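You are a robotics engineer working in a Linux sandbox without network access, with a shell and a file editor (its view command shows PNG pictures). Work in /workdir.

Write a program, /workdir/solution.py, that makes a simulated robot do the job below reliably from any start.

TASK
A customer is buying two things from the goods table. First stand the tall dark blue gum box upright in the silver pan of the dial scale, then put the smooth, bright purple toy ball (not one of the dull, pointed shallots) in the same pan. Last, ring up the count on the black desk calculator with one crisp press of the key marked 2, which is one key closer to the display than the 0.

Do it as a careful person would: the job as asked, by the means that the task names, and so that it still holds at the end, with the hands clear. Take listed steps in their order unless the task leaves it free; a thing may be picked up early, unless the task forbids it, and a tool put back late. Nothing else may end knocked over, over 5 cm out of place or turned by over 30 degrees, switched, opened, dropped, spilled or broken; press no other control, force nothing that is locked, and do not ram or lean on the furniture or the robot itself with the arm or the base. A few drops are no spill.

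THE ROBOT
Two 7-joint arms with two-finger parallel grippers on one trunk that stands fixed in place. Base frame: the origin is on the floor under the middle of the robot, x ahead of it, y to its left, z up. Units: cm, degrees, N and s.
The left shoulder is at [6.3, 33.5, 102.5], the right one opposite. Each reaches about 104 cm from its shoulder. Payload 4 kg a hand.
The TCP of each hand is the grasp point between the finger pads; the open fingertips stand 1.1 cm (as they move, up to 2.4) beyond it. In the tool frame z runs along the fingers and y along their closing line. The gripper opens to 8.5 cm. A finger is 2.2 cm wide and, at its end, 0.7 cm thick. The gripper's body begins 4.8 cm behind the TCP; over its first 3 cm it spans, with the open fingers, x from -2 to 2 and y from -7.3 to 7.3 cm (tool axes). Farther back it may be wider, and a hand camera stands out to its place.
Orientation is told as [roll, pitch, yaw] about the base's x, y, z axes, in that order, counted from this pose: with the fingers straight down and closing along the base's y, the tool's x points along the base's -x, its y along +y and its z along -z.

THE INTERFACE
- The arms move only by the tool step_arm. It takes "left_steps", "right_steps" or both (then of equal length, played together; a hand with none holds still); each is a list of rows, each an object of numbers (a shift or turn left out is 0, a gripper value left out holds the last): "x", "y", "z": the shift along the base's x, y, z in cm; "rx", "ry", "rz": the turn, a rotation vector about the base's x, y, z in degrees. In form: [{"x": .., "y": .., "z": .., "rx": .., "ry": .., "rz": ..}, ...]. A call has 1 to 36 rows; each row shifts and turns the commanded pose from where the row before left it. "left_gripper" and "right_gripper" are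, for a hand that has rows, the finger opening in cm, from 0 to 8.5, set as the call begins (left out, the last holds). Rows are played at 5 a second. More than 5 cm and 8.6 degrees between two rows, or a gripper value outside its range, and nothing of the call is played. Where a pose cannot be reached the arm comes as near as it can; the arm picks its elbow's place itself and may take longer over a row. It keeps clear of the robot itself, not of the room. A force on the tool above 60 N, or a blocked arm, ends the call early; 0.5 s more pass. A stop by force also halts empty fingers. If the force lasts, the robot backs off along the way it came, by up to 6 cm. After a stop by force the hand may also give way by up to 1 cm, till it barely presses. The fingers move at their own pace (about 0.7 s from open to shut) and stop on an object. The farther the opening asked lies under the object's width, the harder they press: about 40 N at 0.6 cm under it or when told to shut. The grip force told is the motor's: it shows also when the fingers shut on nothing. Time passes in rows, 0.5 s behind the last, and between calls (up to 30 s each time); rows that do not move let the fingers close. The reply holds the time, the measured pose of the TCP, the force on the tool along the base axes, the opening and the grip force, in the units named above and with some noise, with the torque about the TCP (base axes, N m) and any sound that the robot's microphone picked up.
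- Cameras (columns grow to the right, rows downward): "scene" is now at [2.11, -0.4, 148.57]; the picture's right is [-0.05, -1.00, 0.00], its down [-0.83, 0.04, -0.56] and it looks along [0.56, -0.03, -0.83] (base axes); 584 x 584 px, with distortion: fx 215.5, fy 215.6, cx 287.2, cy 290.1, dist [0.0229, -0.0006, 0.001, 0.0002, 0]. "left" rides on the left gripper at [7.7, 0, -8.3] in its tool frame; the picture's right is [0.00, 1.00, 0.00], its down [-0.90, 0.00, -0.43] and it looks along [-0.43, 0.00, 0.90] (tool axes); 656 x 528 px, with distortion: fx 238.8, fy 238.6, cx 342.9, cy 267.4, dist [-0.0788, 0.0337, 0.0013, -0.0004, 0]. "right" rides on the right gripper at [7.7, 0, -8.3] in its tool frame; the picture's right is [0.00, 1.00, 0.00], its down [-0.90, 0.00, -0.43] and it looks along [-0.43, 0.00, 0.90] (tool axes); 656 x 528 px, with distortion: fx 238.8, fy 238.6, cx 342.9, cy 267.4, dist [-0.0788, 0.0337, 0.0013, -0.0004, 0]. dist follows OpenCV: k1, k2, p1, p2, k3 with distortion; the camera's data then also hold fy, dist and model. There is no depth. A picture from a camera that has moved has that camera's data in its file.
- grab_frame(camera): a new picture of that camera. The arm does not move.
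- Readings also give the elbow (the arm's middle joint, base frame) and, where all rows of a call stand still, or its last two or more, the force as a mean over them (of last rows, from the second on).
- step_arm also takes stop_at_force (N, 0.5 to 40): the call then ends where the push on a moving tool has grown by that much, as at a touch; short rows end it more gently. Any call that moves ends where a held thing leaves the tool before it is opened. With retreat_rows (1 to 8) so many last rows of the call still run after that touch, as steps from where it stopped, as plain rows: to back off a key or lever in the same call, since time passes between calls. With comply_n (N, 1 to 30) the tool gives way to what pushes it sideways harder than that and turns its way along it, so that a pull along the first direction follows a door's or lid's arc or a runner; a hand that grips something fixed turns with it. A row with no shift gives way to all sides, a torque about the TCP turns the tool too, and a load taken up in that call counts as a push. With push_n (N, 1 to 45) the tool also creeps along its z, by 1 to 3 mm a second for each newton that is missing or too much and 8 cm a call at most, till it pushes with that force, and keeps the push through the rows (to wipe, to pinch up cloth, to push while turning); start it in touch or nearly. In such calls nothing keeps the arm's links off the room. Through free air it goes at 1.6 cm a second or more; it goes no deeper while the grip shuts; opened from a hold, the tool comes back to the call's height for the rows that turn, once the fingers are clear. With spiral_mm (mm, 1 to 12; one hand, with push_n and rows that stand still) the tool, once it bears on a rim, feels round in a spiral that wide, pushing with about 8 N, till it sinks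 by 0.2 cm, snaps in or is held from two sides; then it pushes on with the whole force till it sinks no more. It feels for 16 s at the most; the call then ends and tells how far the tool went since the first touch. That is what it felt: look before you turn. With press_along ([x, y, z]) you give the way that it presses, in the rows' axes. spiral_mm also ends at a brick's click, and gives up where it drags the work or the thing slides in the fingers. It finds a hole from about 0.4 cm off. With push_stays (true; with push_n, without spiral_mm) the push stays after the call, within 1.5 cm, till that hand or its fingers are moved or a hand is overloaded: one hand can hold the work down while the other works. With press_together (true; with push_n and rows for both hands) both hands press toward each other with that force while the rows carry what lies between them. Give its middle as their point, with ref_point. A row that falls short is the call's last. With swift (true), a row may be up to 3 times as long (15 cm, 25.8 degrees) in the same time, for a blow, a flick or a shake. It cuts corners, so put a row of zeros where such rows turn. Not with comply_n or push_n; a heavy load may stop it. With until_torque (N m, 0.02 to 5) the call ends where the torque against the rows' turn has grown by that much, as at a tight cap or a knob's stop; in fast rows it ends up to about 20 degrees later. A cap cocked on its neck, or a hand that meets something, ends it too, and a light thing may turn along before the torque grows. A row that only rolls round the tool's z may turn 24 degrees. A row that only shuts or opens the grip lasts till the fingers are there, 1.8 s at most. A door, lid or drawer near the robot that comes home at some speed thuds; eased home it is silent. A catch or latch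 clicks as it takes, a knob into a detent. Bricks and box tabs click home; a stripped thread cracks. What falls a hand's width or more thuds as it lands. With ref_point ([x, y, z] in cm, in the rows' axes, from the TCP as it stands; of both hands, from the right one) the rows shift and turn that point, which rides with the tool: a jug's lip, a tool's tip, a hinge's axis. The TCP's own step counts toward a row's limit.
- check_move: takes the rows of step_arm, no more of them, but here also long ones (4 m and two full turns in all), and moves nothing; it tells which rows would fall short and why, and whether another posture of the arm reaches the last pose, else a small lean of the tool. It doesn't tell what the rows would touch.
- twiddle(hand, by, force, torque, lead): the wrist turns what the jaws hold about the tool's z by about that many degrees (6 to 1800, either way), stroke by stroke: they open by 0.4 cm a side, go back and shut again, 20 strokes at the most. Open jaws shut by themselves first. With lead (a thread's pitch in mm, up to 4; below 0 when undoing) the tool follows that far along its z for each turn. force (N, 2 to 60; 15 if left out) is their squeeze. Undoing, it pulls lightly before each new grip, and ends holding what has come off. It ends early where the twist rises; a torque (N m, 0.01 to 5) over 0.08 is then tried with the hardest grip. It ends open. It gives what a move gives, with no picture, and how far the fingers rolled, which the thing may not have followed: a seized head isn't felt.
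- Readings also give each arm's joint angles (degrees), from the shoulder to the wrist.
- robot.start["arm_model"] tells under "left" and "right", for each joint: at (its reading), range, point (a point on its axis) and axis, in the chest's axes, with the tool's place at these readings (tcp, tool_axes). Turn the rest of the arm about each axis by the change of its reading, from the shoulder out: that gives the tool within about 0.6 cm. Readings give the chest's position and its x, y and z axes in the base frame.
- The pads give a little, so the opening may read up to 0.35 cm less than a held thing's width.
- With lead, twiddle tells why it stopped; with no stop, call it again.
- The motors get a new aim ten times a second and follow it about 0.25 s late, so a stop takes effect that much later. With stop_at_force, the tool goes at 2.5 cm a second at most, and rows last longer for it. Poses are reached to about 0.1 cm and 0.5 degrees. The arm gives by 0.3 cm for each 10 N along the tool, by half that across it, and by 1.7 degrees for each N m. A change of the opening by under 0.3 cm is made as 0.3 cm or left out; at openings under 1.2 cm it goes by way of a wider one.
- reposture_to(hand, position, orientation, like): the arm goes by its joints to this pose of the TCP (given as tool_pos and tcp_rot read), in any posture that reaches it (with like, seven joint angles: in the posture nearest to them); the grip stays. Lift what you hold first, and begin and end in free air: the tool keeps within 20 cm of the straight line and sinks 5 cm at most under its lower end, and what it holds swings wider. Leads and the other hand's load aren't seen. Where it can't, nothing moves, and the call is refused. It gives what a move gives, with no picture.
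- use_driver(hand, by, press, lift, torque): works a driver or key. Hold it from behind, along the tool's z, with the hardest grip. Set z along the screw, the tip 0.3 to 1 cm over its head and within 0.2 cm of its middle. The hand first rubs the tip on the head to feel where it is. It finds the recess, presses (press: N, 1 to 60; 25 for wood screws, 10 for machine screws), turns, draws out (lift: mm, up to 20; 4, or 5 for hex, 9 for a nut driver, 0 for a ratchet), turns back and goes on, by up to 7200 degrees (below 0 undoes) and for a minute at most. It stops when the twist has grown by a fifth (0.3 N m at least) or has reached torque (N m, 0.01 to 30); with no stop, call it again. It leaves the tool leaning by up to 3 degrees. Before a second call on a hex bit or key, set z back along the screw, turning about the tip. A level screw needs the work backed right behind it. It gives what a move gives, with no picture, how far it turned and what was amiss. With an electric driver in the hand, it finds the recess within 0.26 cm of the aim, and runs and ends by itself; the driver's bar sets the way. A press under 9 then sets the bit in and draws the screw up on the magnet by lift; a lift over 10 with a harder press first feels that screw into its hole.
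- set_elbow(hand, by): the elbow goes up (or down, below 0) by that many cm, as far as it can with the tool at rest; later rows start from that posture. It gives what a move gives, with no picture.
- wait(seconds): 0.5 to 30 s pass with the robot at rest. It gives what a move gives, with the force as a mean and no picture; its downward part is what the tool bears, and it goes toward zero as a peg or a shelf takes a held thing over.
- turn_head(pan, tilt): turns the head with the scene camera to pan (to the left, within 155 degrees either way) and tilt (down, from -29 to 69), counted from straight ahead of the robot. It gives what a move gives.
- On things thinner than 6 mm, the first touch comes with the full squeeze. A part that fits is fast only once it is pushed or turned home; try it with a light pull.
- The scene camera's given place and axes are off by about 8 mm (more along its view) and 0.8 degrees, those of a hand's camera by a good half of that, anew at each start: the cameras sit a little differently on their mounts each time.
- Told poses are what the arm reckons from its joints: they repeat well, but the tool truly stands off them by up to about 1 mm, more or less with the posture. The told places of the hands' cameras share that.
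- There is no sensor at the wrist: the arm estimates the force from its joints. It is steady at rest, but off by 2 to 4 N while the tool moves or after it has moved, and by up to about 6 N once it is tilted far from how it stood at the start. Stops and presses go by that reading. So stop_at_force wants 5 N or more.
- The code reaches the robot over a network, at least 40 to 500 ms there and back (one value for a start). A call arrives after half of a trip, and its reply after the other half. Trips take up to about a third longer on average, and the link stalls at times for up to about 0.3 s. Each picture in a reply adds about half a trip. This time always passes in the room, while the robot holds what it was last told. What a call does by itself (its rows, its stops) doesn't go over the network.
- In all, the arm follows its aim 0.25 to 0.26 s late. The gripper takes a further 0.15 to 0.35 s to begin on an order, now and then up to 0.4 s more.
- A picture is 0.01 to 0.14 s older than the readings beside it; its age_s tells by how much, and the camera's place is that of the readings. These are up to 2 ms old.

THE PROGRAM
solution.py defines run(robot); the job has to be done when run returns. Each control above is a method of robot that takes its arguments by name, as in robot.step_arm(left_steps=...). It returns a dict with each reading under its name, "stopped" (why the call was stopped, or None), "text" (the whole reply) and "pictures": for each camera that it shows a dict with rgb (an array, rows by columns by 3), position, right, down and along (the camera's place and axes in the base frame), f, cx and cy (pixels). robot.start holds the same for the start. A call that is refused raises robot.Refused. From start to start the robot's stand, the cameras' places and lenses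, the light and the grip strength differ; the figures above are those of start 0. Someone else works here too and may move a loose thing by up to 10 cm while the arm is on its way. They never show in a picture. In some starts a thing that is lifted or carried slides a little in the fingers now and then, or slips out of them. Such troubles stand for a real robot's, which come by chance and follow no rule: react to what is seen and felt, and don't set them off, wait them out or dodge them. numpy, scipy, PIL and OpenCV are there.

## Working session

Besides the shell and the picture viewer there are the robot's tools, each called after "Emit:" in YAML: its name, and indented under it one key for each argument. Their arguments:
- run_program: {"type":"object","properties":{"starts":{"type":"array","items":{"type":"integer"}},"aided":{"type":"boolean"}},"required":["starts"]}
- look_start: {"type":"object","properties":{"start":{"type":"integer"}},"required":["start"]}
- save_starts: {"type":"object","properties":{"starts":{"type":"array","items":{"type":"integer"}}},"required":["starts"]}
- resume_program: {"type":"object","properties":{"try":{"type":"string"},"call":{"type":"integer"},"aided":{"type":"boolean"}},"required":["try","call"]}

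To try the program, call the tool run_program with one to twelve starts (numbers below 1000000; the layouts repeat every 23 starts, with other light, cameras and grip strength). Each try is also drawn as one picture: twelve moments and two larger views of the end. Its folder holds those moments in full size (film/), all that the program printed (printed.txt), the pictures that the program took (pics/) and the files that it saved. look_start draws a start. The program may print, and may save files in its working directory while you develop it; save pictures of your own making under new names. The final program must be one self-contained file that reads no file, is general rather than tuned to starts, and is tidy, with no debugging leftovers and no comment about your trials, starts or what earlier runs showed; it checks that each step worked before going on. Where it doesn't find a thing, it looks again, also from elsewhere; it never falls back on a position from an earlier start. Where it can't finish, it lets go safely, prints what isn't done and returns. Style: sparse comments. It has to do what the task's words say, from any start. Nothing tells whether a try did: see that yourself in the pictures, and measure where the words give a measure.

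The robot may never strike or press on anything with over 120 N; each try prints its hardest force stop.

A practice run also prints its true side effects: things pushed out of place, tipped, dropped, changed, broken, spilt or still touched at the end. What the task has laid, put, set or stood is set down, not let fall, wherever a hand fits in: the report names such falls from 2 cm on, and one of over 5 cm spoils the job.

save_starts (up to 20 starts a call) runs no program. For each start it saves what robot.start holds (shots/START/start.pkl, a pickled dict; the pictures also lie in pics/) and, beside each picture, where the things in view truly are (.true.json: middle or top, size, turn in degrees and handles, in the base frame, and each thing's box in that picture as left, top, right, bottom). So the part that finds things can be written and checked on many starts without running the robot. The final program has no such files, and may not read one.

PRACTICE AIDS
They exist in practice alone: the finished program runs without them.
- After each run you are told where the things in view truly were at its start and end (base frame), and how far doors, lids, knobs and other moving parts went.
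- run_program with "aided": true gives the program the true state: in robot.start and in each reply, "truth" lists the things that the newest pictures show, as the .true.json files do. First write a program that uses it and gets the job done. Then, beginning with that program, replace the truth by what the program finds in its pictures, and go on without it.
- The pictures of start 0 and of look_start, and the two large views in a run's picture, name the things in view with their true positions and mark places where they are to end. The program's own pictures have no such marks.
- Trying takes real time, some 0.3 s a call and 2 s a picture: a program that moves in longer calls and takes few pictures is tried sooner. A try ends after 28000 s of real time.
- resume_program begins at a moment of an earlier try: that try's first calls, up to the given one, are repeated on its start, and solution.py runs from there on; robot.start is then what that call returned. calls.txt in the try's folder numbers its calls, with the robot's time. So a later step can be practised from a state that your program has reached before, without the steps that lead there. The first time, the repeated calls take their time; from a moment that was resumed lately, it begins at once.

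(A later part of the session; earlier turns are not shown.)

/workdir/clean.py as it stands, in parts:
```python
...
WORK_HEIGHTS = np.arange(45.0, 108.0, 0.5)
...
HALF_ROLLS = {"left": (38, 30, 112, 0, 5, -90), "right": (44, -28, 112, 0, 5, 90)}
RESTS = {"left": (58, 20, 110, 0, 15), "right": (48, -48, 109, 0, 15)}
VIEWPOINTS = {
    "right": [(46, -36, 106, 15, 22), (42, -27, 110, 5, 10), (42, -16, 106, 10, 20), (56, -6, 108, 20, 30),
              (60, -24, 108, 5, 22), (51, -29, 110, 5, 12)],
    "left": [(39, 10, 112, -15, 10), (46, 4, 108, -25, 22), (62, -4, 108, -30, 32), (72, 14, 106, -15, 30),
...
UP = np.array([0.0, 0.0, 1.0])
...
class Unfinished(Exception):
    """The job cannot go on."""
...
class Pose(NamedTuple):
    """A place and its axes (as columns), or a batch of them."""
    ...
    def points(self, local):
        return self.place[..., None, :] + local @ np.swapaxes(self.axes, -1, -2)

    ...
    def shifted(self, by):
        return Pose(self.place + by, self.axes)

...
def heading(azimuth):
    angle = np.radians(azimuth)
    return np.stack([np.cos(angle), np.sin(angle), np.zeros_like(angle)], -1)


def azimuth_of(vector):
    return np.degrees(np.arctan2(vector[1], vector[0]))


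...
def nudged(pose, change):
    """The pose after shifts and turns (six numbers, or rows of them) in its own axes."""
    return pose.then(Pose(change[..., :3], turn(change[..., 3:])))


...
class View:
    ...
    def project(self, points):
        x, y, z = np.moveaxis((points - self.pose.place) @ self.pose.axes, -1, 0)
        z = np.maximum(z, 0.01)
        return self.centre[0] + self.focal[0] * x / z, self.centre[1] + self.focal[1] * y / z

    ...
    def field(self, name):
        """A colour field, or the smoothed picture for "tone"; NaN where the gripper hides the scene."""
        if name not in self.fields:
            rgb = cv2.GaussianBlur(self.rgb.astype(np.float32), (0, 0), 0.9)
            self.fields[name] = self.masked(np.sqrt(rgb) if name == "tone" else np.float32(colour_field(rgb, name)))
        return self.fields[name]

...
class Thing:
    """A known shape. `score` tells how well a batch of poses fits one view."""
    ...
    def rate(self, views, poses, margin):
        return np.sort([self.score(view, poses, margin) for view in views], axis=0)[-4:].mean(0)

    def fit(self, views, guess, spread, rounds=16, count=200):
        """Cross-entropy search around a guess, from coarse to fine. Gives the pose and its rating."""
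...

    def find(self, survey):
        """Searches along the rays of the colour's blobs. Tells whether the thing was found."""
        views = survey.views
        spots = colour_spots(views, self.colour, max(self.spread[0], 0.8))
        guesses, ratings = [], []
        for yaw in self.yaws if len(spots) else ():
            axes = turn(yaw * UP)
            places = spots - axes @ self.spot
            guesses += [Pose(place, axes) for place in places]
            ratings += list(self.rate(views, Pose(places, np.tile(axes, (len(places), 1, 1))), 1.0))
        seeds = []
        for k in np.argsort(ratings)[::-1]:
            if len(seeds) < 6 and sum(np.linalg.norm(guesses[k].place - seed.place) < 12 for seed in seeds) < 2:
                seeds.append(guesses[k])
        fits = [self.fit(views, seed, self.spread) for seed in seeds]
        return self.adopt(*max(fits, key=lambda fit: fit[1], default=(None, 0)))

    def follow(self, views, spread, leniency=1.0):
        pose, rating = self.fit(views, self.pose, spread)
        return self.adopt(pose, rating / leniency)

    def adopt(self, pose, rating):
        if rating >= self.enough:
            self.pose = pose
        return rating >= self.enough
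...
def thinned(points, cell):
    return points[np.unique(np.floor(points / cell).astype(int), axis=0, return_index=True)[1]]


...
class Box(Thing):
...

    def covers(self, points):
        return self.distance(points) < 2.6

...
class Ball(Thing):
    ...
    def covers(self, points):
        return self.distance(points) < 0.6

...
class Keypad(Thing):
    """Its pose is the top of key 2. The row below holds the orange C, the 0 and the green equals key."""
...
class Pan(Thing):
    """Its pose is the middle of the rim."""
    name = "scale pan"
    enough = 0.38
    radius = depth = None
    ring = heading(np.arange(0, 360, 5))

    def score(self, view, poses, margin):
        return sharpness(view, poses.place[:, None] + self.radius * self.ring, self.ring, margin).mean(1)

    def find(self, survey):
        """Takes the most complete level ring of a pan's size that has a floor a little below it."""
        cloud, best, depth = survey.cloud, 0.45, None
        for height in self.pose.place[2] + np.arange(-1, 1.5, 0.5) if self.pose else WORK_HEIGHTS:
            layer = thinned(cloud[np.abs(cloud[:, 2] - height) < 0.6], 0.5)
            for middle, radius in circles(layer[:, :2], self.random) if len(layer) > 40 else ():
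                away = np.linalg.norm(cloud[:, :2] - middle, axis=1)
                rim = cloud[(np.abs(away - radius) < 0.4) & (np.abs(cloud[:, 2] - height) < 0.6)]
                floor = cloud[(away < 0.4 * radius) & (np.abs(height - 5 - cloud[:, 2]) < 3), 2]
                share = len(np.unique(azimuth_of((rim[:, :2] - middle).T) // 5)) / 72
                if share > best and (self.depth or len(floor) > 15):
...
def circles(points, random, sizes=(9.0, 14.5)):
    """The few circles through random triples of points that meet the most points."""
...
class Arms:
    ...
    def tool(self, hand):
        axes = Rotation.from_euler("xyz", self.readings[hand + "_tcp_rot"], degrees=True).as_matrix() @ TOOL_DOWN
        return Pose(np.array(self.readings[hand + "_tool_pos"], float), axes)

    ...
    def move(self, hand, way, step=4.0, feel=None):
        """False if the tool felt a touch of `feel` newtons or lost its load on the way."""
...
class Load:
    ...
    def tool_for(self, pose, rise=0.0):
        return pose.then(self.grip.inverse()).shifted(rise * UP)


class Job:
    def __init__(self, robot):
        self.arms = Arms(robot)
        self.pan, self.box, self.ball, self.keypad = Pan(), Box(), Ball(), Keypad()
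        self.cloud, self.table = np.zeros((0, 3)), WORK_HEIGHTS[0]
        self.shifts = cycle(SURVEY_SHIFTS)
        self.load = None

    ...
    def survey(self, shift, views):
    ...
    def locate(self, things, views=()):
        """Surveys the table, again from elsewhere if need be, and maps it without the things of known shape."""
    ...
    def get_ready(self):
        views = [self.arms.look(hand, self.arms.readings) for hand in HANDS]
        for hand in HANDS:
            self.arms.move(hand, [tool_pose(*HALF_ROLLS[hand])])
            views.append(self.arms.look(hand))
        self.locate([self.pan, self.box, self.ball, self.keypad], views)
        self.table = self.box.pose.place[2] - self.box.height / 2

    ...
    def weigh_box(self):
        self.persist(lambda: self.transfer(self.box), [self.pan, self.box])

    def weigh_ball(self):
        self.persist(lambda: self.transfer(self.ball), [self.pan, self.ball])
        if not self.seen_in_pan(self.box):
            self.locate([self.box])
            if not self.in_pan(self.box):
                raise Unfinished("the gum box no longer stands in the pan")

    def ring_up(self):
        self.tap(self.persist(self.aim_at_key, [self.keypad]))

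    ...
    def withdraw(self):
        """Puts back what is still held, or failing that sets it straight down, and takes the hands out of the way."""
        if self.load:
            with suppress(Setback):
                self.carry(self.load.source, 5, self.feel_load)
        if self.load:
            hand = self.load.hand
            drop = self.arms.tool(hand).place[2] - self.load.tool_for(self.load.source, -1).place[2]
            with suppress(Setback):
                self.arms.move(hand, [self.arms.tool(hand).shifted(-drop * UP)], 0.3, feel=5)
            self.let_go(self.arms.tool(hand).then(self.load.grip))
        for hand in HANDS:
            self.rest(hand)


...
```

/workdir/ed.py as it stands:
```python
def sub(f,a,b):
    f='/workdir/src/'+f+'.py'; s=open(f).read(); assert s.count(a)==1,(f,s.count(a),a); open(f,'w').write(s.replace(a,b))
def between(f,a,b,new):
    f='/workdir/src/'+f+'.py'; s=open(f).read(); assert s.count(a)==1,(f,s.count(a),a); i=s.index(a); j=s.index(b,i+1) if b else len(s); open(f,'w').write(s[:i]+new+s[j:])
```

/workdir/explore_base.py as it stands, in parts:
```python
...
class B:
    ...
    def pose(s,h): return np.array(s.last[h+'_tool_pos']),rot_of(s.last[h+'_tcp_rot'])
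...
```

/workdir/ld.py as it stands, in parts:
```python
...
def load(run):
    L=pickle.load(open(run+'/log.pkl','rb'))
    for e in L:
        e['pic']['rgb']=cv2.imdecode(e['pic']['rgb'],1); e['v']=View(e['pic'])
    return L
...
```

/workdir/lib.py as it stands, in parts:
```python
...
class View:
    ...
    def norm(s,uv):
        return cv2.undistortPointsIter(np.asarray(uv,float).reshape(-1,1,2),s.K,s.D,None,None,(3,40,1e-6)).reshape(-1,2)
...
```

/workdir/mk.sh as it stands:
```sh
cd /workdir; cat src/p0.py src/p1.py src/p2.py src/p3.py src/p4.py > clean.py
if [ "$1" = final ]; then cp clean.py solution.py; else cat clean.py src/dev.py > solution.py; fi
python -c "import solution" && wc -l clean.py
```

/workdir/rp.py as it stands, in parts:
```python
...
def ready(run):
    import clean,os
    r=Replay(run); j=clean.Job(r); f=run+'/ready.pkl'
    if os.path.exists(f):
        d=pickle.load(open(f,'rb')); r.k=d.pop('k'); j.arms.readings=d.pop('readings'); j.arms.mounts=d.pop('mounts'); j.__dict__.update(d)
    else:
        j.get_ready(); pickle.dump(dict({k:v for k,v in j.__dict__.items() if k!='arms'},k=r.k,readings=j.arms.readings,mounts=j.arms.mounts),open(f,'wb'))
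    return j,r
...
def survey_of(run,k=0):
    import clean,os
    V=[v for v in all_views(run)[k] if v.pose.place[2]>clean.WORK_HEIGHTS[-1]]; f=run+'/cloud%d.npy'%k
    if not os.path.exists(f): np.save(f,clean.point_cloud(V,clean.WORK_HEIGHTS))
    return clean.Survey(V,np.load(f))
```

View /workdir/v/a.png

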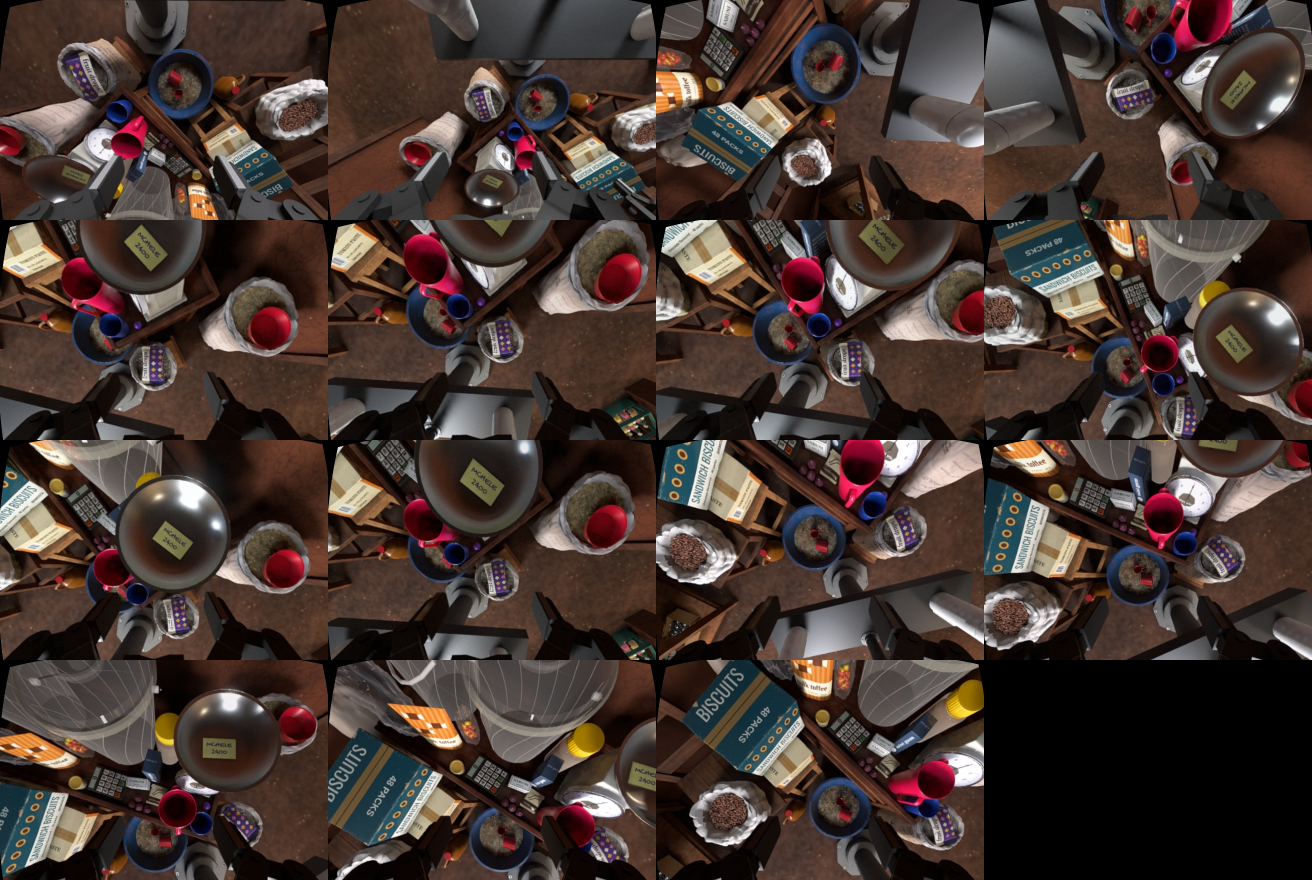

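```bash
cd /workdir && export OMP_NUM_THREADS=1 OPENBLAS_NUM_THREADS=1 && cat > t12.py <<'E'
from rp import *
from clean import *
for run in sys.argv[1:]:
    S=survey_of('runs/'+run); cloud=S.cloud; rnd=np.random.default_rng(0); C=[]
    for height in WORK_HEIGHTS:
        layer=thinned(cloud[np.abs(cloud[:,2]-height)<0.6],0.5)
        for middle,radius in circles(layer[:,:2],rnd) if len(layer)>40 else ():
            away=np.linalg.norm(cloud[:,:2]-middle,axis=1); rim=cloud[(np.abs(away-radius)<0.4)&(np.abs(cloud[:,2]-height)<0.6)]
            floor=cloud[(away<0.4*radius)&(np.abs(height-5-cloud[:,2])<3),2]; under=(away<radius+1)&(np.abs(height-17-cloud[:,2])<8)
            above=(away<radius-1)&(cloud[:,2]>height-1)
            C.append((len(np.unique(azimuth_of((rim[:,:2]-middle).T)//5))/72,np.r_[middle,np.median(rim[:,2])],radius,len(floor),int(under.sum()),int(above.sum())))
    C.sort(key=lambda c:-c[0]); K=[]
    for c in C:
        if len(K)<4 and c[3]>5 and all(np.linalg.norm(c[1]-k[1])>6 for k in K):
            K.append(c); p=Pan(); p.radius=c[2]; pose,r=p.fit(S.views,Pose(c[1],np.eye(3)),(0.3,0.3,0.3,0,0,0),rounds=6,count=80)
            print(run[4:],'%.2f'%c[0],c[1].round(1),'r %.1f'%c[2],c[3:],'rate %.2f'%r,(pose.place-c[1]).round(1))
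E
(python t12.py 023_start62 023_start57 023_start59 023_start58 > v/o1.txt &  python t12.py 023_start60 023_start61 023_start19 023_start63 > v/o2.txt; wait); cat v/o1.txt v/o2.txt
```

```text
start62 0.68 [ 73.2 -69.7  66.3] r 13.1 (6, 153, 1028) rate 0.53 [0.1 0.1 0.3]
start62 0.62 [ 70.5 -24.6  92.1] r 11.8 (1460, 945, 106) rate 0.64 [-0.   0.2  0.2]
start62 0.54 [78.1  5.5 63.4] r 9.8 (10, 2, 1929) rate 0.51 [-0.2 -0.6 -0. ]
start62 0.40 [ 66.1 -72.9  69.3] r 9.3 (9, 95, 417) rate 0.60 [-0.3  0.1 -1. ]
start57 0.67 [ 72.8 -70.3  66.5] r 14.4 (30, 310, 1503) rate 0.56 [-0.2  0.4 -0.6]
start57 0.56 [ 72.2 -24.2  92.1] r 11.8 (1306, 1248, 65) rate 0.61 [-0.1  0.2  0.1]
start57 0.42 [80.9  3.6 63.4] r 11.1 (12, 33, 2016) rate 0.48 [ 0.5  0.5 -0.6]
start57 0.42 [ 65.9 -71.5  69.4] r 9.3 (22, 125, 514) rate 0.60 [-0.2 -0.3 -0.9]
start59 0.69 [ 82.9 -57.   65.5] r 14.1 (8, 221, 1824) rate 0.52 [-0.5  0.5  0.6]
start59 0.64 [ 72.9 -14.2  92. ] r 11.9 (1160, 1208, 39) rate 0.63 [-0.1 -0.   0. ]
start59 0.54 [ 43.8 -29.   58. ] r 9.5 (22, 0, 2136) rate 0.47 [-0.1  0.8 -0.9]
start59 0.53 [76.9 16.9 63.4] r 10.2 (62, 2, 2183) rate 0.53 [ 1.   1.6 -0.4]
start58 0.49 [ 76.5 -18.   92.2] r 11.8 (336, 1647, 3) rate 0.58 [-0.2  0.1  0.2]
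start58 0.44 [ 82.9 -63.9  67.2] r 13.9 (6, 334, 658) rate 0.49 [ 0.4  0.1 -0.1]
start58 0.39 [ 52.7 -33.1  58.4] r 14.4 (159, 0, 2312) rate 0.39 [ 0.4  0.2 -0.8]
start58 0.38 [87.6 32.8 63.7] r 13.3 (48, 466, 2276) rate 0.40 [ 0.3 -0.6 -1. ]
start60 0.74 [ 75.2 -63.   66.5] r 14.2 (11, 156, 1729) rate 0.55 [-0.4  0.1  0.4]
start60 0.62 [ 70.6 -17.7  92. ] r 12.0 (1826, 695, 581) rate 0.61 [-0.1 -0.1 -0.1]
start60 0.47 [ 37.5 -20.5  58.4] r 9.2 (20, 4, 1854) rate 0.53 [ 0.3 -0.7 -0. ]
start60 0.44 [ 41.1 -29.7  58.4] r 9.5 (22, 0, 1662) rate 0.43 [ 0.3  1.1 -1.2]
start61 0.69 [ 79.3 -57.1  66.9] r 14.5 (16, 172, 1893) rate 0.56 [-0.3  0.1 -0.1]
start61 0.65 [ 70.  -12.5  92.2] r 11.9 (1619, 591, 67) rate 0.64 [-0.1 -0.1 -0. ]
start61 0.50 [73.2 20.4 63.7] r 9.1 (21, 0, 1486) rate 0.53 [-0.  -0.3 -0.6]
start61 0.42 [ 40.6 -29.1  58.9] r 9.7 (56, 0, 1411) rate 0.45 [-0.3  1.3 -0. ]
start19 0.62 [ 69.1 -26.9  92.1] r 11.8 (1438, 1054, 18) rate 0.62 [-0.1  0.   0. ]
start19 0.58 [75.7  2.6 63.3] r 9.3 (12, 7, 1735) rate 0.51 [0.6 0.6 0. ]
start19 0.57 [ 72.3 -70.7  66.1] r 13.7 (6, 175, 905) rate 0.50 [-0.5 -0.1  0.6]
start19 0.54 [54.8 70.4 64.9] r 10.9 (242, 129, 113) rate 0.48 [-0.5 -0.2  0. ]
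start63 0.69 [ 81.4 -62.1  66.5] r 14.3 (22, 280, 1429) rate 0.54 [-0.2  0.2 -0.3]
start63 0.62 [ 73.3 -17.   92. ] r 11.9 (1065, 1364, 60) rate 0.63 [-0.2 -0.1  0.2]
start63 0.51 [80.5 30.3 63.5] r 9.4 (7, 51, 2936) rate 0.45 [-0.2 -0.2 -0.4]
start63 0.49 [ 41.8 -32.6  58.4] r 10.2 (20, 2, 2105) rate 0.42 [-0.3  0.5 -0.8]
```

```bash
cd /workdir && export OMP_NUM_THREADS=1 OPENBLAS_NUM_THREADS=1 && sed -i 's/for height in WORK_HEIGHTS:/for height in WORK_HEIGHTS[WORK_HEIGHTS>76]:/; s/len(K)<4 and c\[3\]>5/len(K)<3/' t12.py
(python t12.py 023_start62 023_start57 023_start59 023_start58 > v/o1.txt &  python t12.py 023_start60 023_start61 023_start19 023_start63 > v/o2.txt; wait); cat v/o1.txt v/o2.txt | cut -c6-70
```

```text
62 0.62 [ 70.6 -24.6  92.1] r 11.8 (1461, 910, 74) rate 0.65 [-0.
62 0.25 [65.9 -5.7 81.3] r 9.4 (182, 1055, 761) rate 0.47 [-0.5  
62 0.25 [ 61.  -10.3  81.3] r 9.2 (80, 1450, 966) rate 0.46 [-0.1
57 0.56 [ 72.1 -24.1  92.1] r 11.9 (1313, 1204, 41) rate 0.61 [0.
57 0.22 [ 61.5 -10.3  81.1] r 10.5 (50, 2488, 1148) rate 0.50 [-0
57 0.19 [ 73.7 -14.7  77.9] r 14.3 (87, 863, 2616) rate 0.35 [-0.
59 0.64 [ 72.9 -14.3  92. ] r 11.9 (1174, 1207, 39) rate 0.63 [-0
59 0.24 [60.2 -2.1 76.6] r 9.2 (43, 773, 891) rate 0.48 [-1.  -0.
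59 0.22 [72.4 -4.9 77.6] r 14.3 (92, 1094, 2525) rate 0.38 [-0.7 
58 0.49 [ 76.3 -18.   92.2] r 11.7 (346, 1648, 7) rate 0.58 [-0. 
58 0.29 [63.6 -5.3 76.6] r 9.7 (189, 1166, 1003) rate 0.47 [-0.2 
58 0.21 [69.1  5.4 77.5] r 12.1 (47, 2240, 790) rate 0.44 [-0.4 -
60 0.64 [ 70.4 -17.8  92.1] r 11.8 (1772, 634, 524) rate 0.62 [0.
60 0.25 [58.4 -4.4 76.7] r 9.6 (139, 782, 1166) rate 0.47 [ 0.2  
60 0.19 [62.   3.3 81.2] r 9.2 (177, 1149, 756) rate 0.50 [ 1.1 -
61 0.65 [ 69.9 -12.5  92.2] r 11.9 (1617, 591, 67) rate 0.64 [-0.
61 0.29 [56.7 -0.9 76.5] r 9.4 (100, 620, 929) rate 0.46 [-0.1  0
61 0.21 [68.5 -2.7 78.1] r 14.5 (13, 1065, 2936) rate 0.38 [ 0.5 
19 0.62 [ 69.1 -26.7  92.1] r 11.8 (1460, 1060, 18) rate 0.63 [-0
19 0.31 [ 58.3 -12.9  77.1] r 9.2 (58, 666, 1156) rate 0.46 [ 0. 
19 0.22 [64.8 -8.7 81.3] r 9.8 (200, 1131, 974) rate 0.46 [-0.1  
63 0.62 [ 73.2 -17.   92. ] r 11.9 (1059, 1364, 60) rate 0.62 [-0
63 0.25 [59.7 -4.7 76.6] r 9.6 (159, 929, 1070) rate 0.47 [-0.1 -
63 0.21 [53.7 -5.7 76.6] r 13.9 (729, 2000, 1371) rate 0.41 [ 0.1
```

```bash
cd /workdir && export OMP_NUM_THREADS=1 OPENBLAS_NUM_THREADS=1 && cat > e1.py <<'E'
from ed import *
between('p2','''    def find(self, survey):
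        """Takes the most complete''','''    def covers(self, points):
        offset = points - self.floor()''','''    def find(self, survey):
        """Takes the most complete level ring of a pan's size: well over the table, open, and with a floor."""
        if self.pose:
            heights = self.pose.place[2] + np.arange(-1, 1.5, 0.5)
        else:
            heights = WORK_HEIGHTS[WORK_HEIGHTS > self.neighbour.pose.place[2] + 12] if self.neighbour.pose else ()
        cloud, best, depth = survey.cloud, 0.36, None
        for height in heights:
            layer = thinned(cloud[np.abs(cloud[:, 2] - height) < 0.6], 0.5)
            for middle, radius in circles(layer[:, :2], self.random) if len(layer) > 40 else ():
                away, over = np.linalg.norm(cloud[:, :2] - middle, axis=1), cloud[:, 2] - height
                rim = cloud[(np.abs(away - radius) < 0.4) & (np.abs(over) < 0.6)]
                floor = cloud[(away < 0.4 * radius) & (np.abs(over + 5) < 3), 2]
                hollow = len(floor) > 15 + np.sum((away < 0.7 * radius) & (over > -1))
                share = len(np.unique(azimuth_of((rim[:, :2] - middle).T) // 5)) / 72
                if share > best and (self.depth or hollow):
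                    best, depth = share, self.depth or np.median(rim[:, 2]) - np.median(floor)
                    x, y, self.radius = least_squares(
                        lambda c: np.linalg.norm(rim[:, :2] - c[:2], axis=1) - c[2], [*middle, radius]).x
                    self.pose = Pose(np.array([x, y, np.median(rim[:, 2])]), np.eye(3))
        self.depth = self.depth or depth
        return depth is not None

''')
sub('p2','''    ring = heading(np.arange(0, 360, 5))

''','''    ring = heading(np.arange(0, 360, 5))

    def __init__(self, neighbour):
        """`neighbour` is a low thing on the same table."""
        super().__init__()
        self.neighbour = neighbour

''')
sub('p4','''        self.pan, self.box, self.ball, self.keypad = Pan(), Box(), Ball(), Keypad()
''','''        self.box, self.ball, self.keypad = Box(), Ball(), Keypad()
        self.pan = Pan(self.keypad)
''')
sub('p4','self.locate([self.pan, self.box, self.ball, self.keypad], views)','self.locate([self.box, self.ball, self.keypad, self.pan], views)')
sub('p4','''            drop = self.arms.tool(hand).place[2] - self.load.tool_for(self.load.source, -1).place[2]
            with suppress(Setback):
                self.arms.move(hand, [self.arms.tool(hand).shifted(-drop * UP)], 0.3, feel=5)
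''','''            drop = self.arms.tool(hand).place[2] - self.load.tool_for(self.load.source, -3).place[2]
            if self.arms.move(hand, [self.arms.tool(hand).shifted(-drop * UP)], 0.3, feel=5):
                raise Unfinished(f"nothing bears the {self.load.thing.name}, so it stays in the hand")
''')
sub('p0','"left": (58, 20, 110, 0, 15)','"left": (56, 28, 110, 0, 15)')
sub('p0','''              (60, -24, 108, 5, 22), (51''','''              (69, -15, 110, 10, 28), (60, -24, 108, 5, 22), (51''')
E
python e1.py && sh mk.sh && cat > t14.py <<'E'
from rp import *
from clean import *
for run in sys.argv[1:]:
    S=survey_of('runs/'+run); k=Keypad(); k.pose=Pose(np.array([0,0,64.]),np.eye(3)); p=Pan(k); print(run,p.find(S),p.pose and (p.pose.place.round(2),round(p.radius,2),round(p.depth,2)))
E
python t14.py 023_start{19,57,58,59,60,61,62,63}; grep -n "short\|S " runs/023_start62/out.txt | head -8 | cut -c1-220
```

```text
1166 clean.py
023_start19 True (array([ 68.97, -26.8 ,  92.12]), np.float64(11.82), np.float64(4.73))
023_start57 True (array([ 72.16, -24.04,  92.13]), np.float64(11.9), np.float64(4.66))
023_start58 True (array([ 76.44, -18.  ,  92.16]), np.float64(11.81), np.float64(4.66))
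023_start59 True (array([ 72.92, -14.29,  91.95]), np.float64(11.92), np.float64(4.61))
023_start60 True (array([ 70.49, -17.73,  92.12]), np.float64(11.92), np.float64(4.67))
023_start61 True (array([ 69.9 , -12.5 ,  92.16]), np.float64(11.88), np.float64(4.57))
023_start62 True (array([ 70.61, -24.5 ,  92.1 ]), np.float64(11.88), np.float64(4.68))
023_start63 True (array([ 73.25, -17.05,  92.  ]), np.float64(11.96), np.float64(4.48))
47:S cannot see how the gum box sits in the fingers
92:S cannot see how the gum box sits in the fingers
95:  m r 18 [73.4 -4.6 98.8] [  41   62   -8   41   67   84 -103] 4.74 13.7 t 221.7  right hand out of reach, approached as far as the arm can: row 5 (row 5: the arm would meet the other arm; short by 1.4 cm and 0.0 degr
96:S the right arm did not reach its pose
97:  m r 36 [73.4 -4.6 98.9] [  41   62   -8   41   67   84 -103] 4.74 13.9 t 222.6  right hand out of reach, approached as far as the arm can: row 2 (row 2: the arm would meet the other arm; short by 0.3 cm and 0.0 degr
98:  m r 36 [73.4 -4.6 98.8] [  41   62   -8   41   67   84 -103] 4.74 13.9 t 223.4  right hand out of reach, approached as far as the arm can: row 1 (row 1: the arm would meet the other arm; short by 0.3 cm and 0.0 degr
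99:  m r 14 [73.4 -4.6 98.8] [  41   62   -8   41   67   84 -103] 4.74 14.4 t 224.2  right hand out of reach, approached as far as the arm can: row 1 (row 1: the arm would meet the other arm; short by 0.3 cm and 0.0 degr
100:S the right arm did not reach its pose
```

Emit:
run_program:
  starts: [100,101,102,103,104,105,106,107]

```text
start 100: the program ran to its end; ended at 212 s after 115 calls; force stops 0; side effects: none; picture: runs/024_start100/film.png
truly, at the start (base frame, cm): mint gum box middle [82.9, -6.3, 69.7], turned -136.0 degrees; scale pan middle [72.5, -23.5, 89.7], turned -138.0 degrees; toy ball middle [57.2, -18.0, 63.2], turned -140.0 degrees; calculator two key middle [87.3, 14.2, 63.4], slid to -0.0 (shut 0.0, open 0.2)
truly, at the end (base frame, cm): mint gum box middle [73.0, -23.0, 95.6], turned -134.0 degrees; scale pan middle [72.5, -23.5, 89.6], turned -138.0 degrees; toy ball middle [69.4, -26.2, 89.0], turned -148.0 degrees; calculator two key middle [87.3, 14.2, 63.4], slid to -0.0 (shut 0.0, open 0.2); price card middle [72.4, -23.5, 87.3], its own corners [[72.6, -18.2, 87.3], [67.6, -25.7, 87.3], [72.2, -28.8, 87.3], [77.2, -21.3, 87.3]], 100% lying open
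truly, parts that move: calculator two key slides from 0 (shut) to 2 (open) mm: -0 at the start, -0 to -0 on the way, -0 at the end; scale needle turns from -60 (shut) to 420 (open) degrees: -0.1 at the start, -0.1 to 16.7 on the way, 11 at the end; calculator clear key slides from 0 (shut) to 2 (open) mm: -0 at the start, -0 to -0 on the way, -0 at the end; calculator zero key slides from 0 (shut) to 2 (open) mm: -0 at the start, -0 to -0 on the way, -0 at the end; calculator plus key slides from 0 (shut) to 2 (open) mm: -0 at the start, -0 to -0 on the way, -0 at the end; scale platform slides from -2 (shut) to 16 (open) mm: -0 at the start, -0 to -0 on the way, -0 at the end; calculator equals key slides from 0 (shut) to 2 (open) mm: -0 at the start, -0 to -0 on the way, -0 at the end; ribbed bucket handle turns from 0 (shut) to 120 (open) degrees: -0 at the start, -0 to -0 on the way, -0 at the end

start 101: the program ran to its end; ended at 198 s after 115 calls; force stops 0; side effects: none; picture: runs/024_start101/film.png
truly, at the start (base frame, cm): mint gum box middle [84.8, -8.8, 69.7], turned -135.0 degrees; scale pan middle [74.6, -26.2, 89.7], turned -137.0 degrees; toy ball middle [59.3, -20.9, 63.2], turned -139.0 degrees; calculator two key middle [88.9, 11.7, 63.4], slid to -0.0 (shut 0.0, open 0.2)
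truly, at the end (base frame, cm): mint gum box middle [75.1, -25.7, 95.6], turned -134.0 degrees; scale pan middle [74.6, -26.2, 89.6], turned -137.0 degrees; toy ball middle [70.2, -30.1, 89.0], turned -137.0 degrees; calculator two key middle [89.0, 11.7, 63.4], slid to -0.0 (shut 0.0, open 0.2); price card middle [74.5, -26.2, 87.3], its own corners [[74.7, -20.9, 87.3], [69.7, -28.4, 87.3], [74.4, -31.5, 87.3], [79.4, -23.9, 87.3]], 100% lying open
truly, parts that move: calculator two key slides from 0 (shut) to 2 (open) mm: -0 at the start, -0 to -0 on the way, -0 at the end; scale needle turns from -60 (shut) to 420 (open) degrees: -0.1 at the start, -0.1 to 16.4 on the way, 11 at the end; calculator clear key slides from 0 (shut) to 2 (open) mm: -0 at the start, -0 to -0 on the way, -0 at the end; calculator plus key slides from 0 (shut) to 2 (open) mm: -0 at the start, -0 to -0 on the way, -0 at the end; calculator equals key slides from 0 (shut) to 2 (open) mm: -0 at the start, -0 to -0 on the way, -0 at the end; scale platform slides from -2 (shut) to 16 (open) mm: -0 at the start, -0 to -0 on the way, -0 at the end; ribbed bucket handle turns from 0 (shut) to 120 (open) degrees: -0 at the start, -0 to -0 on the way, -0 at the end; zero screw turns from -90 (shut) to 90 (open) degrees: -0 at the start, -0 to -0 on the way, -0 at the end

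start 102: the program ran to its end; ended at 231 s after 117 calls; force stops 0; side effects: none; picture: runs/024_start102/film.png
truly, at the start (base frame, cm): mint gum box middle [77.2, -8.9, 69.7], turned -136.0 degrees; scale pan middle [66.9, -26.1, 89.7], turned -138.0 degrees; toy ball middle [51.6, -20.7, 63.2], turned -140.0 degrees; calculator two key middle [81.5, 11.6, 63.4], slid to -0.0 (shut 0.0, open 0.2); price card middle [66.9, -26.1, 87.4], its own corners [[67.1, -20.8, 87.3], [62.1, -28.3, 87.3], [66.7, -31.4, 87.3], [71.7, -23.9, 87.3]], 100% lying open
truly, at the end (base frame, cm): mint gum box middle [67.5, -25.7, 95.6], turned -136.0 degrees; scale pan middle [66.9, -26.1, 89.6], turned -138.0 degrees; toy ball middle [63.7, -28.6, 89.0], turned -153.0 degrees; calculator two key middle [81.6, 11.6, 63.4], slid to -0.0 (shut 0.0, open 0.2); price card middle [66.9, -26.2, 87.3], its own corners [[67.0, -20.9, 87.3], [62.0, -28.4, 87.3], [66.7, -31.5, 87.3], [71.7, -24.0, 87.3]], 100% lying open; zero screw middle [73.1, -32.9, 78.4], turned to -0.0 degrees (shut -90.0, open 90.0)
truly, parts that move: calculator two key slides from 0 (shut) to 2 (open) mm: -0 at the start, -0 to -0 on the way, -0 at the end; scale needle turns from -60 (shut) to 420 (open) degrees: -0.1 at the start, -0.1 to 17.5 on the way, 11 at the end; calculator clear key slides from 0 (shut) to 2 (open) mm: -0 at the start, -0 to -0 on the way, -0 at the end; calculator one key slides from 0 (shut) to 2 (open) mm: -0 at the start, -0 to -0 on the way, -0 at the end; calculator zero key slides from 0 (shut) to 2 (open) mm: -0 at the start, -0 to -0 on the way, -0 at the end; calculator four key slides from 0 (shut) to 2 (open) mm: -0 at the start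, -0 to -0 on the way, -0 at the end; calculator equals key slides from 0 (shut) to 2 (open) mm: -0 at the start, -0 to -0 on the way, -0 at the end; calculator five key slides from 0 (shut) to 2 (open) mm: -0 at the start, -0 to -0 on the way, -0 at the end

start 103: the program ran to its end; ended at 209 s after 113 calls; force stops 0; side effects: none; picture: runs/024_start103/film.png
truly, at the start (base frame, cm): mint gum box middle [82.5, -6.8, 69.7], turned -136.0 degrees; scale pan middle [72.1, -24.0, 89.7], turned -138.0 degrees; toy ball middle [56.8, -18.5, 63.2], turned -140.0 degrees; calculator two key middle [86.9, 13.6, 63.4], slid to -0.0 (shut 0.0, open 0.2)
truly, at the end (base frame, cm): mint gum box middle [72.7, -23.6, 95.6], turned -134.0 degrees; scale pan middle [72.1, -24.0, 89.6], turned -138.0 degrees; toy ball middle [67.5, -28.3, 89.0], turned -135.0 degrees; calculator two key middle [87.0, 13.6, 63.4], slid to -0.0 (shut 0.0, open 0.2); price card middle [72.1, -24.0, 87.3], its own corners [[72.3, -18.7, 87.3], [67.3, -26.2, 87.3], [71.9, -29.3, 87.3], [76.9, -21.8, 87.3]], 100% lying open
truly, parts that move: calculator two key slides from 0 (shut) to 2 (open) mm: -0 at the start, -0 to -0 on the way, -0 at the end; scale needle turns from -60 (shut) to 420 (open) degrees: -0.1 at the start, -0.1 to 19.2 on the way, 11 at the end; calculator clear key slides from 0 (shut) to 2 (open) mm: -0 at the start, -0 to -0 on the way, -0 at the end; calculator zero key slides from 0 (shut) to 2 (open) mm: -0 at the start, -0 to -0 on the way, -0 at the end; calculator plus key slides from 0 (shut) to 2 (open) mm: -0 at the start, -0 to -0 on the way, -0 at the end; calculator equals key slides from 0 (shut) to 2 (open) mm: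 -0 at the start, -0 to -0 on the way, -0 at the end; scale platform slides from -2 (shut) to 16 (open) mm: -0 at the start, -0 to -0 on the way, -0 at the end; ribbed bucket handle turns from 0 (shut) to 120 (open) degrees: -0 at the start, -0 to -0 on the way, -0 at the end

start 104: the program ran to its end; ended at 208 s after 113 calls; force stops 0; side effects: none; picture: runs/024_start104/film.png
truly, at the start (base frame, cm): mint gum box middle [84.5, 0.4, 69.7], turned -128.0 degrees; scale pan middle [76.5, -18.0, 89.7], turned -130.0 degrees; toy ball middle [60.6, -14.6, 63.2], turned -132.0 degrees; calculator two key middle [86.1, 21.3, 63.4], slid to -0.0 (shut 0.0, open 0.2); price card middle [76.5, -18.0, 87.4], its own corners [[76.0, -12.8, 87.3], [72.0, -20.8, 87.3], [77.0, -23.3, 87.3], [81.0, -15.2, 87.3]], 100% lying open
truly, at the end (base frame, cm): mint gum box middle [77.0, -17.7, 95.6], turned -127.0 degrees; scale pan middle [76.5, -18.0, 89.6], turned -130.0 degrees; toy ball middle [73.1, -22.8, 89.0], turned -144.0 degrees; calculator two key middle [86.3, 21.3, 63.4], slid to -0.0 (shut 0.0, open 0.2)
truly, parts that move: calculator two key slides from 0 (shut) to 2 (open) mm: -0 at the start, -0 to -0 on the way, -0 at the end; scale needle turns from -60 (shut) to 420 (open) degrees: -0.1 at the start, -0.1 to 18.1 on the way, 11 at the end; calculator clear key slides from 0 (shut) to 2 (open) mm: -0 at the start, -0 to -0 on the way, -0 at the end; calculator zero key slides from 0 (shut) to 2 (open) mm: -0 at the start, -0 to -0 on the way, -0 at the end; calculator plus key slides from 0 (shut) to 2 (open) mm: -0 at the start, -0 to -0 on the way, -0 at the end; calculator equals key slides from 0 (shut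) to 2 (open) mm: -0 at the start, -0 to -0 on the way, -0 at the end; scale platform slides from -2 (shut) to 16 (open) mm: -0 at the start, -0 to -0 on the way, -0 at the end; ribbed bucket handle turns from 0 (shut) to 120 (open) degrees: -0 at the start, -0 to -0 on the way, -0 at the end

start 105: the program ran to its end; ended at 195 s after 115 calls; force stops 0; side effects: none; picture: runs/024_start105/film.png
truly, at the start (base frame, cm): mint gum box middle [80.0, 4.5, 69.7], turned -125.0 degrees; scale pan middle [73.0, -14.3, 89.7], turned -127.0 degrees; toy ball middle [56.9, -11.8, 63.2], turned -129.0 degrees; calculator two key middle [80.5, 25.4, 63.4], slid to -0.0 (shut 0.0, open 0.2); price card middle [73.0, -14.3, 87.4], its own corners [[72.2, -9.1, 87.3], [68.6, -17.3, 87.3], [73.7, -19.6, 87.3], [77.3, -11.3, 87.3]], 100% lying open
truly, at the end (base frame, cm): mint gum box middle [73.5, -13.8, 95.6], turned -123.0 degrees; scale pan middle [73.0, -14.3, 89.6], turned -127.0 degrees; toy ball middle [70.8, -17.8, 89.0], turned -121.0 degrees; calculator two key middle [80.5, 25.4, 63.4], slid to -0.0 (shut 0.0, open 0.2)
truly, parts that move: calculator two key slides from 0 (shut) to 2 (open) mm: -0 at the start, -0 to -0 on the way, -0 at the end; scale needle turns from -60 (shut) to 420 (open) degrees: -0.1 at the start, -0.1 to 16.1 on the way, 11.1 at the end; calculator zero key slides from 0 (shut) to 2 (open) mm: -0 at the start, -0 to -0 on the way, -0 at the end; calculator plus key slides from 0 (shut) to 2 (open) mm: -0 at the start, -0 to -0 on the way, -0 at the end; calculator equals key slides from 0 (shut) to 2 (open) mm: -0 at the start, -0 to -0 on the way, -0 at the end; scale platform slides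 from -2 (shut) to 16 (open) mm: -0 at the start, -0 to 0.4 on the way, 0.4 at the end; ribbed bucket handle turns from 0 (shut) to 120 (open) degrees: -0 at the start, -0 to -0 on the way, -0 at the end; zero screw turns from -90 (shut) to 90 (open) degrees: -0 at the start, -0 to -0 on the way, -0 at the end

start 106: the program ran to its end; ended at 193 s after 115 calls; force stops 0; side effects: none; picture: runs/024_start106/film.png
truly, at the start (base frame, cm): mint gum box middle [79.2, 0.3, 69.7], turned -131.0 degrees; scale pan middle [70.4, -17.7, 89.7], turned -133.0 degrees; toy ball middle [54.7, -13.7, 63.2], turned -135.0 degrees; calculator two key middle [81.6, 21.1, 63.4], slid to -0.0 (shut 0.0, open 0.2)
truly, at the end (base frame, cm): mint gum box middle [70.9, -17.3, 95.6], turned -129.0 degrees; scale pan middle [70.4, -17.7, 89.6], turned -133.0 degrees; toy ball middle [66.8, -21.5, 89.0], turned -144.0 degrees; calculator two key middle [81.7, 21.2, 63.4], slid to -0.0 (shut 0.0, open 0.2); price card middle [70.4, -17.7, 87.3], its own corners [[70.1, -12.4, 87.3], [65.8, -20.3, 87.3], [70.7, -23.0, 87.3], [75.0, -15.1, 87.3]], 100% lying open
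truly, parts that move: calculator two key slides from 0 (shut) to 2 (open) mm: -0 at the start, -0 to -0 on the way, -0 at the end; scale needle turns from -60 (shut) to 420 (open) degrees: -0.1 at the start, -0.1 to 17.2 on the way, 11 at the end; calculator clear key slides from 0 (shut) to 2 (open) mm: -0 at the start, -0 to -0 on the way, -0 at the end; calculator zero key slides from 0 (shut) to 2 (open) mm: -0 at the start, -0 to -0 on the way, -0 at the end; calculator plus key slides from 0 (shut) to 2 (open) mm: -0 at the start, -0 to -0 on the way, -0 at the end; calculator equals key slides from 0 (shut) to 2 (open) mm: -0 at the start, -0 to -0 on the way, -0 at the end; scale platform slides from -2 (shut) to 16 (open) mm: -0 at the start, -0 to -0 on the way, -0 at the end; ribbed bucket handle turns from 0 (shut) to 120 (open) degrees: -0 at the start, -0 to -0 on the way, -0 at the end

start 107: the program ran to its end; ended at 196 s after 115 calls; force stops 0; side effects: none; picture: runs/024_start107/film.png
truly, at the start (base frame, cm): mint gum box middle [76.5, 6.5, 69.7], turned -124.0 degrees; scale pan middle [69.9, -12.5, 89.7], turned -126.0 degrees; toy ball middle [53.8, -10.3, 63.2], turned -128.0 degrees; calculator two key middle [76.6, 27.4, 63.4], slid to -0.0 (shut 0.0, open 0.2); price card middle [69.9, -12.5, 87.4], its own corners [[69.0, -7.2, 87.3], [65.6, -15.6, 87.3], [70.8, -17.7, 87.3], [74.2, -9.3, 87.3]], 100% lying open
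truly, at the end (base frame, cm): mint gum box middle [70.3, -12.0, 95.6], turned -123.0 degrees; scale pan middle [69.9, -12.5, 89.6], turned -126.0 degrees; toy ball middle [66.6, -16.5, 89.0], turned -140.0 degrees; calculator two key middle [76.6, 27.4, 63.4], slid to -0.0 (shut 0.0, open 0.2)
truly, parts that move: calculator two key slides from 0 (shut) to 2 (open) mm: -0 at the start, -0 to -0 on the way, -0 at the end; scale needle turns from -60 (shut) to 420 (open) degrees: -0.1 at the start, -0.1 to 16.5 on the way, 11 at the end; ribbed bucket handle turns from 0 (shut) to 120 (open) degrees: -0 at the start, -0 to -0 on the way, -0 at the end; calculator plus key slides from 0 (shut) to 2 (open) mm: -0 at the start, -0 to -0 on the way, -0 at the end; calculator equals key slides from 0 (shut) to 2 (open) mm: -0 at the start, -0 to -0 on the way, -0 at the end; scale platform slides from -2 (shut) to 16 (open) mm: -0 at the start, -0 to -0 on the way, -0 at the end; zero screw turns from -90 (shut) to 90 (open) degrees: -0 at the start, -0 to -0 on the way, -0 at the end; salt heap slides from -77 (shut) to 6 (open) mm: -0.1 at the start, -0.1 to -0.1 on the way, -0.1 at the end
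```

```bash
cd /workdir && python sm.py 024 all
```

```text
start100 LOC A:Box.89 A:Bal.67 A:Key.81 [l z72.5 a-45 t62 g0.69] [l z98.4 a-45 t62 g0.00] Box.92 Box.94 Box.90 Box.76 Pan.54 Pan.54 Box.79 stop Box.98 [r z78.8 a17 t20 g3.02] Bal.74 [r z64.6 a49 t32 g-0.14] [r z90.1 a41 t36 g0.00] Bal.71 Bal.72 Bal.71 Pan.50 Pan.42 stop Bal.33 Box.78 [l z66.2 a-13 t36 g2.68] Key.99 Key.99 D0 click Key.99 D2
start101 LOC A:Box.84 A:Bal.69 A:Key.68 [l z72.7 a-43 t56 g0.33] [l z98.4 a-43 t56 g0.00] Box.93 Box.96 Box.68 Box.70 Pan.57 Pan.57 Box.72 stop Box.85 [r z79. a14 t20 g3.11] Bal.74 [r z64.6 a53 t40 g-0.22] [r z90.3 a46 t36 g0.00] Bal.74 Bal.75 Bal.74 Pan.49 Pan.49 stop Bal.50 Box.64 [l z66.4 a-15 t36 g2.63] Key.99 Key.99 D0 click Key.99 D2
start102 LOC A:Box.92 A:Bal.68 A:Key.64 [l z72.7 a-46 t62 g0.66] [l z98.4 a-46 t62 g0.00] Box.99 Box.99 Box.99 Box.68 Box.69 Pan.57 Pan.57 Box.72 stop Box.86 [r z78.6 a16 t20 g3.07] Bal.72 [r z64.4 a52 t28 g-0.27] [r z90. a39 t40 g0.00] Bal.72 Bal.72 Bal.72 Pan.49 Pan.49 stop Bal.29 Box.75 [l z66.4 a-16 t36 g2.61] Key.99 Key.99 D0 click Key.99 D2
start103 LOC A:Box.91 A:Bal.69 A:Key.68 [l z72.7 a-45 t56 g0.31] [l z98.4 a-45 t56 g0.00] Box.99 Box.99 Box.84 Box.72 Pan.55 Pan.55 Box.78 stop Box.94 [r z78.7 a17 t20 g3.09] Bal.75 [r z64.7 a53 t36 g-0.14] [r z90.3 a40 t36 g0.00] Bal.74 Bal.74 Pan.46 Pan.46 stop Bal.45 Box.78 [l z66.4 a-14 t36 g2.75] Key.99 Key.99 D0 click Key.99 D2
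start104 LOC A:Box.90 A:Bal.71 A:Key.86 [l z72.6 a-37 t56 g0.46] [l z98.4 a-37 t56 g0.00] Box.99 Box.99 Box.75 Box.63 Pan.59 Pan.59 Box.64 stop Box.84 [r z78.5 a19 t20 g3.14] Bal.73 [r z64.7 a59 t36 g-0.19] [r z90.3 a52 t36 g0.00] Bal.71 Bal.71 Pan.52 Pan.52 stop Bal.44 Box.69 [l z66.2 a-9 t36 g2.63] Key.99 Key.99 D0 click Key.99 D2
start105 LOC A:Box.78 A:Bal.67 A:Key.67 [l z72.7 a-33 t56 g0.47] [l z98.3 a-33 t56 g0.00] Box.83 Box.85 Box.56 Box.54 Pan.55 Pan.51 Box.57 stop Box.75 [r z79.1 a23 t20 g3.04] Bal.71 [r z64.4 a47 t44 g-0.32] [r z90. a56 t36 g0.00] Bal.72 Bal.73 Bal.72 Pan.54 Pan.54 stop Bal.25 A:Bal.31 Bal.49 Box.58 [l z66.4 a-6 t32 g2.57] Key.99 Key.99 D0 click Key.99 D2
start106 LOC A:Box.87 A:Bal.70 A:Key.68 [l z72.5 a-40 t56 g0.78] [l z98.4 a-40 t56 g0.00] Box.93 Box.95 Box.62 Box.69 Pan.53 Pan.50 Box.71 stop Box.93 [r z78.7 a22 t20 g3.01] Bal.74 [r z64.6 a54 t32 g-0.11] [r z90.3 a46 t36 g0.00] Bal.73 Bal.72 Bal.72 Pan.52 Pan.52 stop Bal.35 Box.63 [l z66.3 a-9 t36 g2.71] Key.99 Key.99 D0 click Key.99 D2
start107 LOC A:Box.84 A:Bal.69 A:Key.73 [l z72.6 a-33 t62 g0.57] [l z98.4 a-33 t62 g0.00] Box.81 Box.83 Box.67 Box.36 Pan.57 Pan.57 Box.43 stop Box.79 [r z78.3 a26 t20 g3.13] Bal.71 [r z64.5 a62 t36 g-0.05] [r z90.3 a50 t36 g0.00] Bal.72 Bal.72 Bal.72 Pan.56 Pan.56 stop Bal.34 Box.56 [l z66.3 a-5 t32 g2.59] Key.99 Key.99 D0 click Key.99 D2
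```

View /workdir/v/d.png

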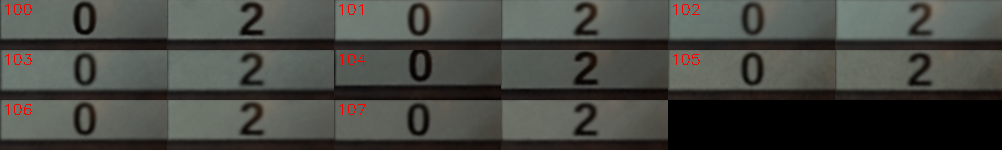

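```bash
cd /workdir && export OMP_NUM_THREADS=1 OPENBLAS_NUM_THREADS=1 && cat > t15.py <<'E'
# replay a whole run, storing every follow() call
from rp import *
import clean, os
from clean import *
def follows(run):
    f=run+'/follows.pkl'
    if os.path.exists(f): return pickle.load(open(f,'rb'))
    j,r=ready(run); L=[]; fo=Thing.follow
    def spy(s,views,spread,leniency=1.0):
        before=s.pose; ok=fo(s,views,spread,leniency); vs=[copy(v) for v in views]
        for v in vs: v.fields={}
        L.append((type(s).__name__,vs,before,s.pose,tuple(spread),leniency,ok)); return ok
    Thing.follow=spy
    try: j.weigh_box(); j.weigh_ball(); j.ring_up()
    except End as e: print('end',e)
    Thing.follow=fo; pickle.dump(L,open(f,'wb')); return L
def crop(v,pose,name,size=150,zoom=2):
    u,w=v.project(pose.place); im=v.rgb.copy(); im=np.uint8(255*(im/255)**0.7)
    M=np.array([[zoom,0,size-zoom*u],[0,zoom,size-zoom*w]]); im=cv2.warpAffine(im,M,(2*size,2*size))
    fl=cv2.warpAffine(np.uint8(255*np.nan_to_num(v.field(Box.colour if name=='Box' else Ball.colour),nan=.3)),M,(2*size,2*size))
    if name=='Box':
        for a,b in zip(*v.project(pose.points(Box.points))): cv2.circle(im,(int(size+zoom*(a-u)),int(size+zoom*(b-w))),1,(0,255,0),-1)
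    return np.vstack([im,np.dstack([fl]*3)])
if __name__=='__main__':
    for run in sys.argv[1:]: follows('runs/'+run)
E
(python t15.py 024_start107 024_start105 024_start100 024_start101 & python t15.py 024_start102 024_start103 024_start104 024_start106; wait)
cat > t16.py <<'E'
from t15 import *
L=follows('runs/024_start107'); ims=[]
for n,vs,b,p,sp,le,ok in L:
    if n=='Box' and le==0.6:
        print([round(float(Box().rate([v],nudged(p,np.zeros((1,6))),0.2)[0]),2) for v in vs])
        ims+=[crop(v,p,n,110,z) for v,z in zip(vs,(0.6,1.8))]
cv2.imwrite('v/a.png',np.hstack(ims)[...,::-1])
E
python t16.py
```

```text
[0.7, 0.65]
[0.2, 0.51]
[0.24, 0.62]
```

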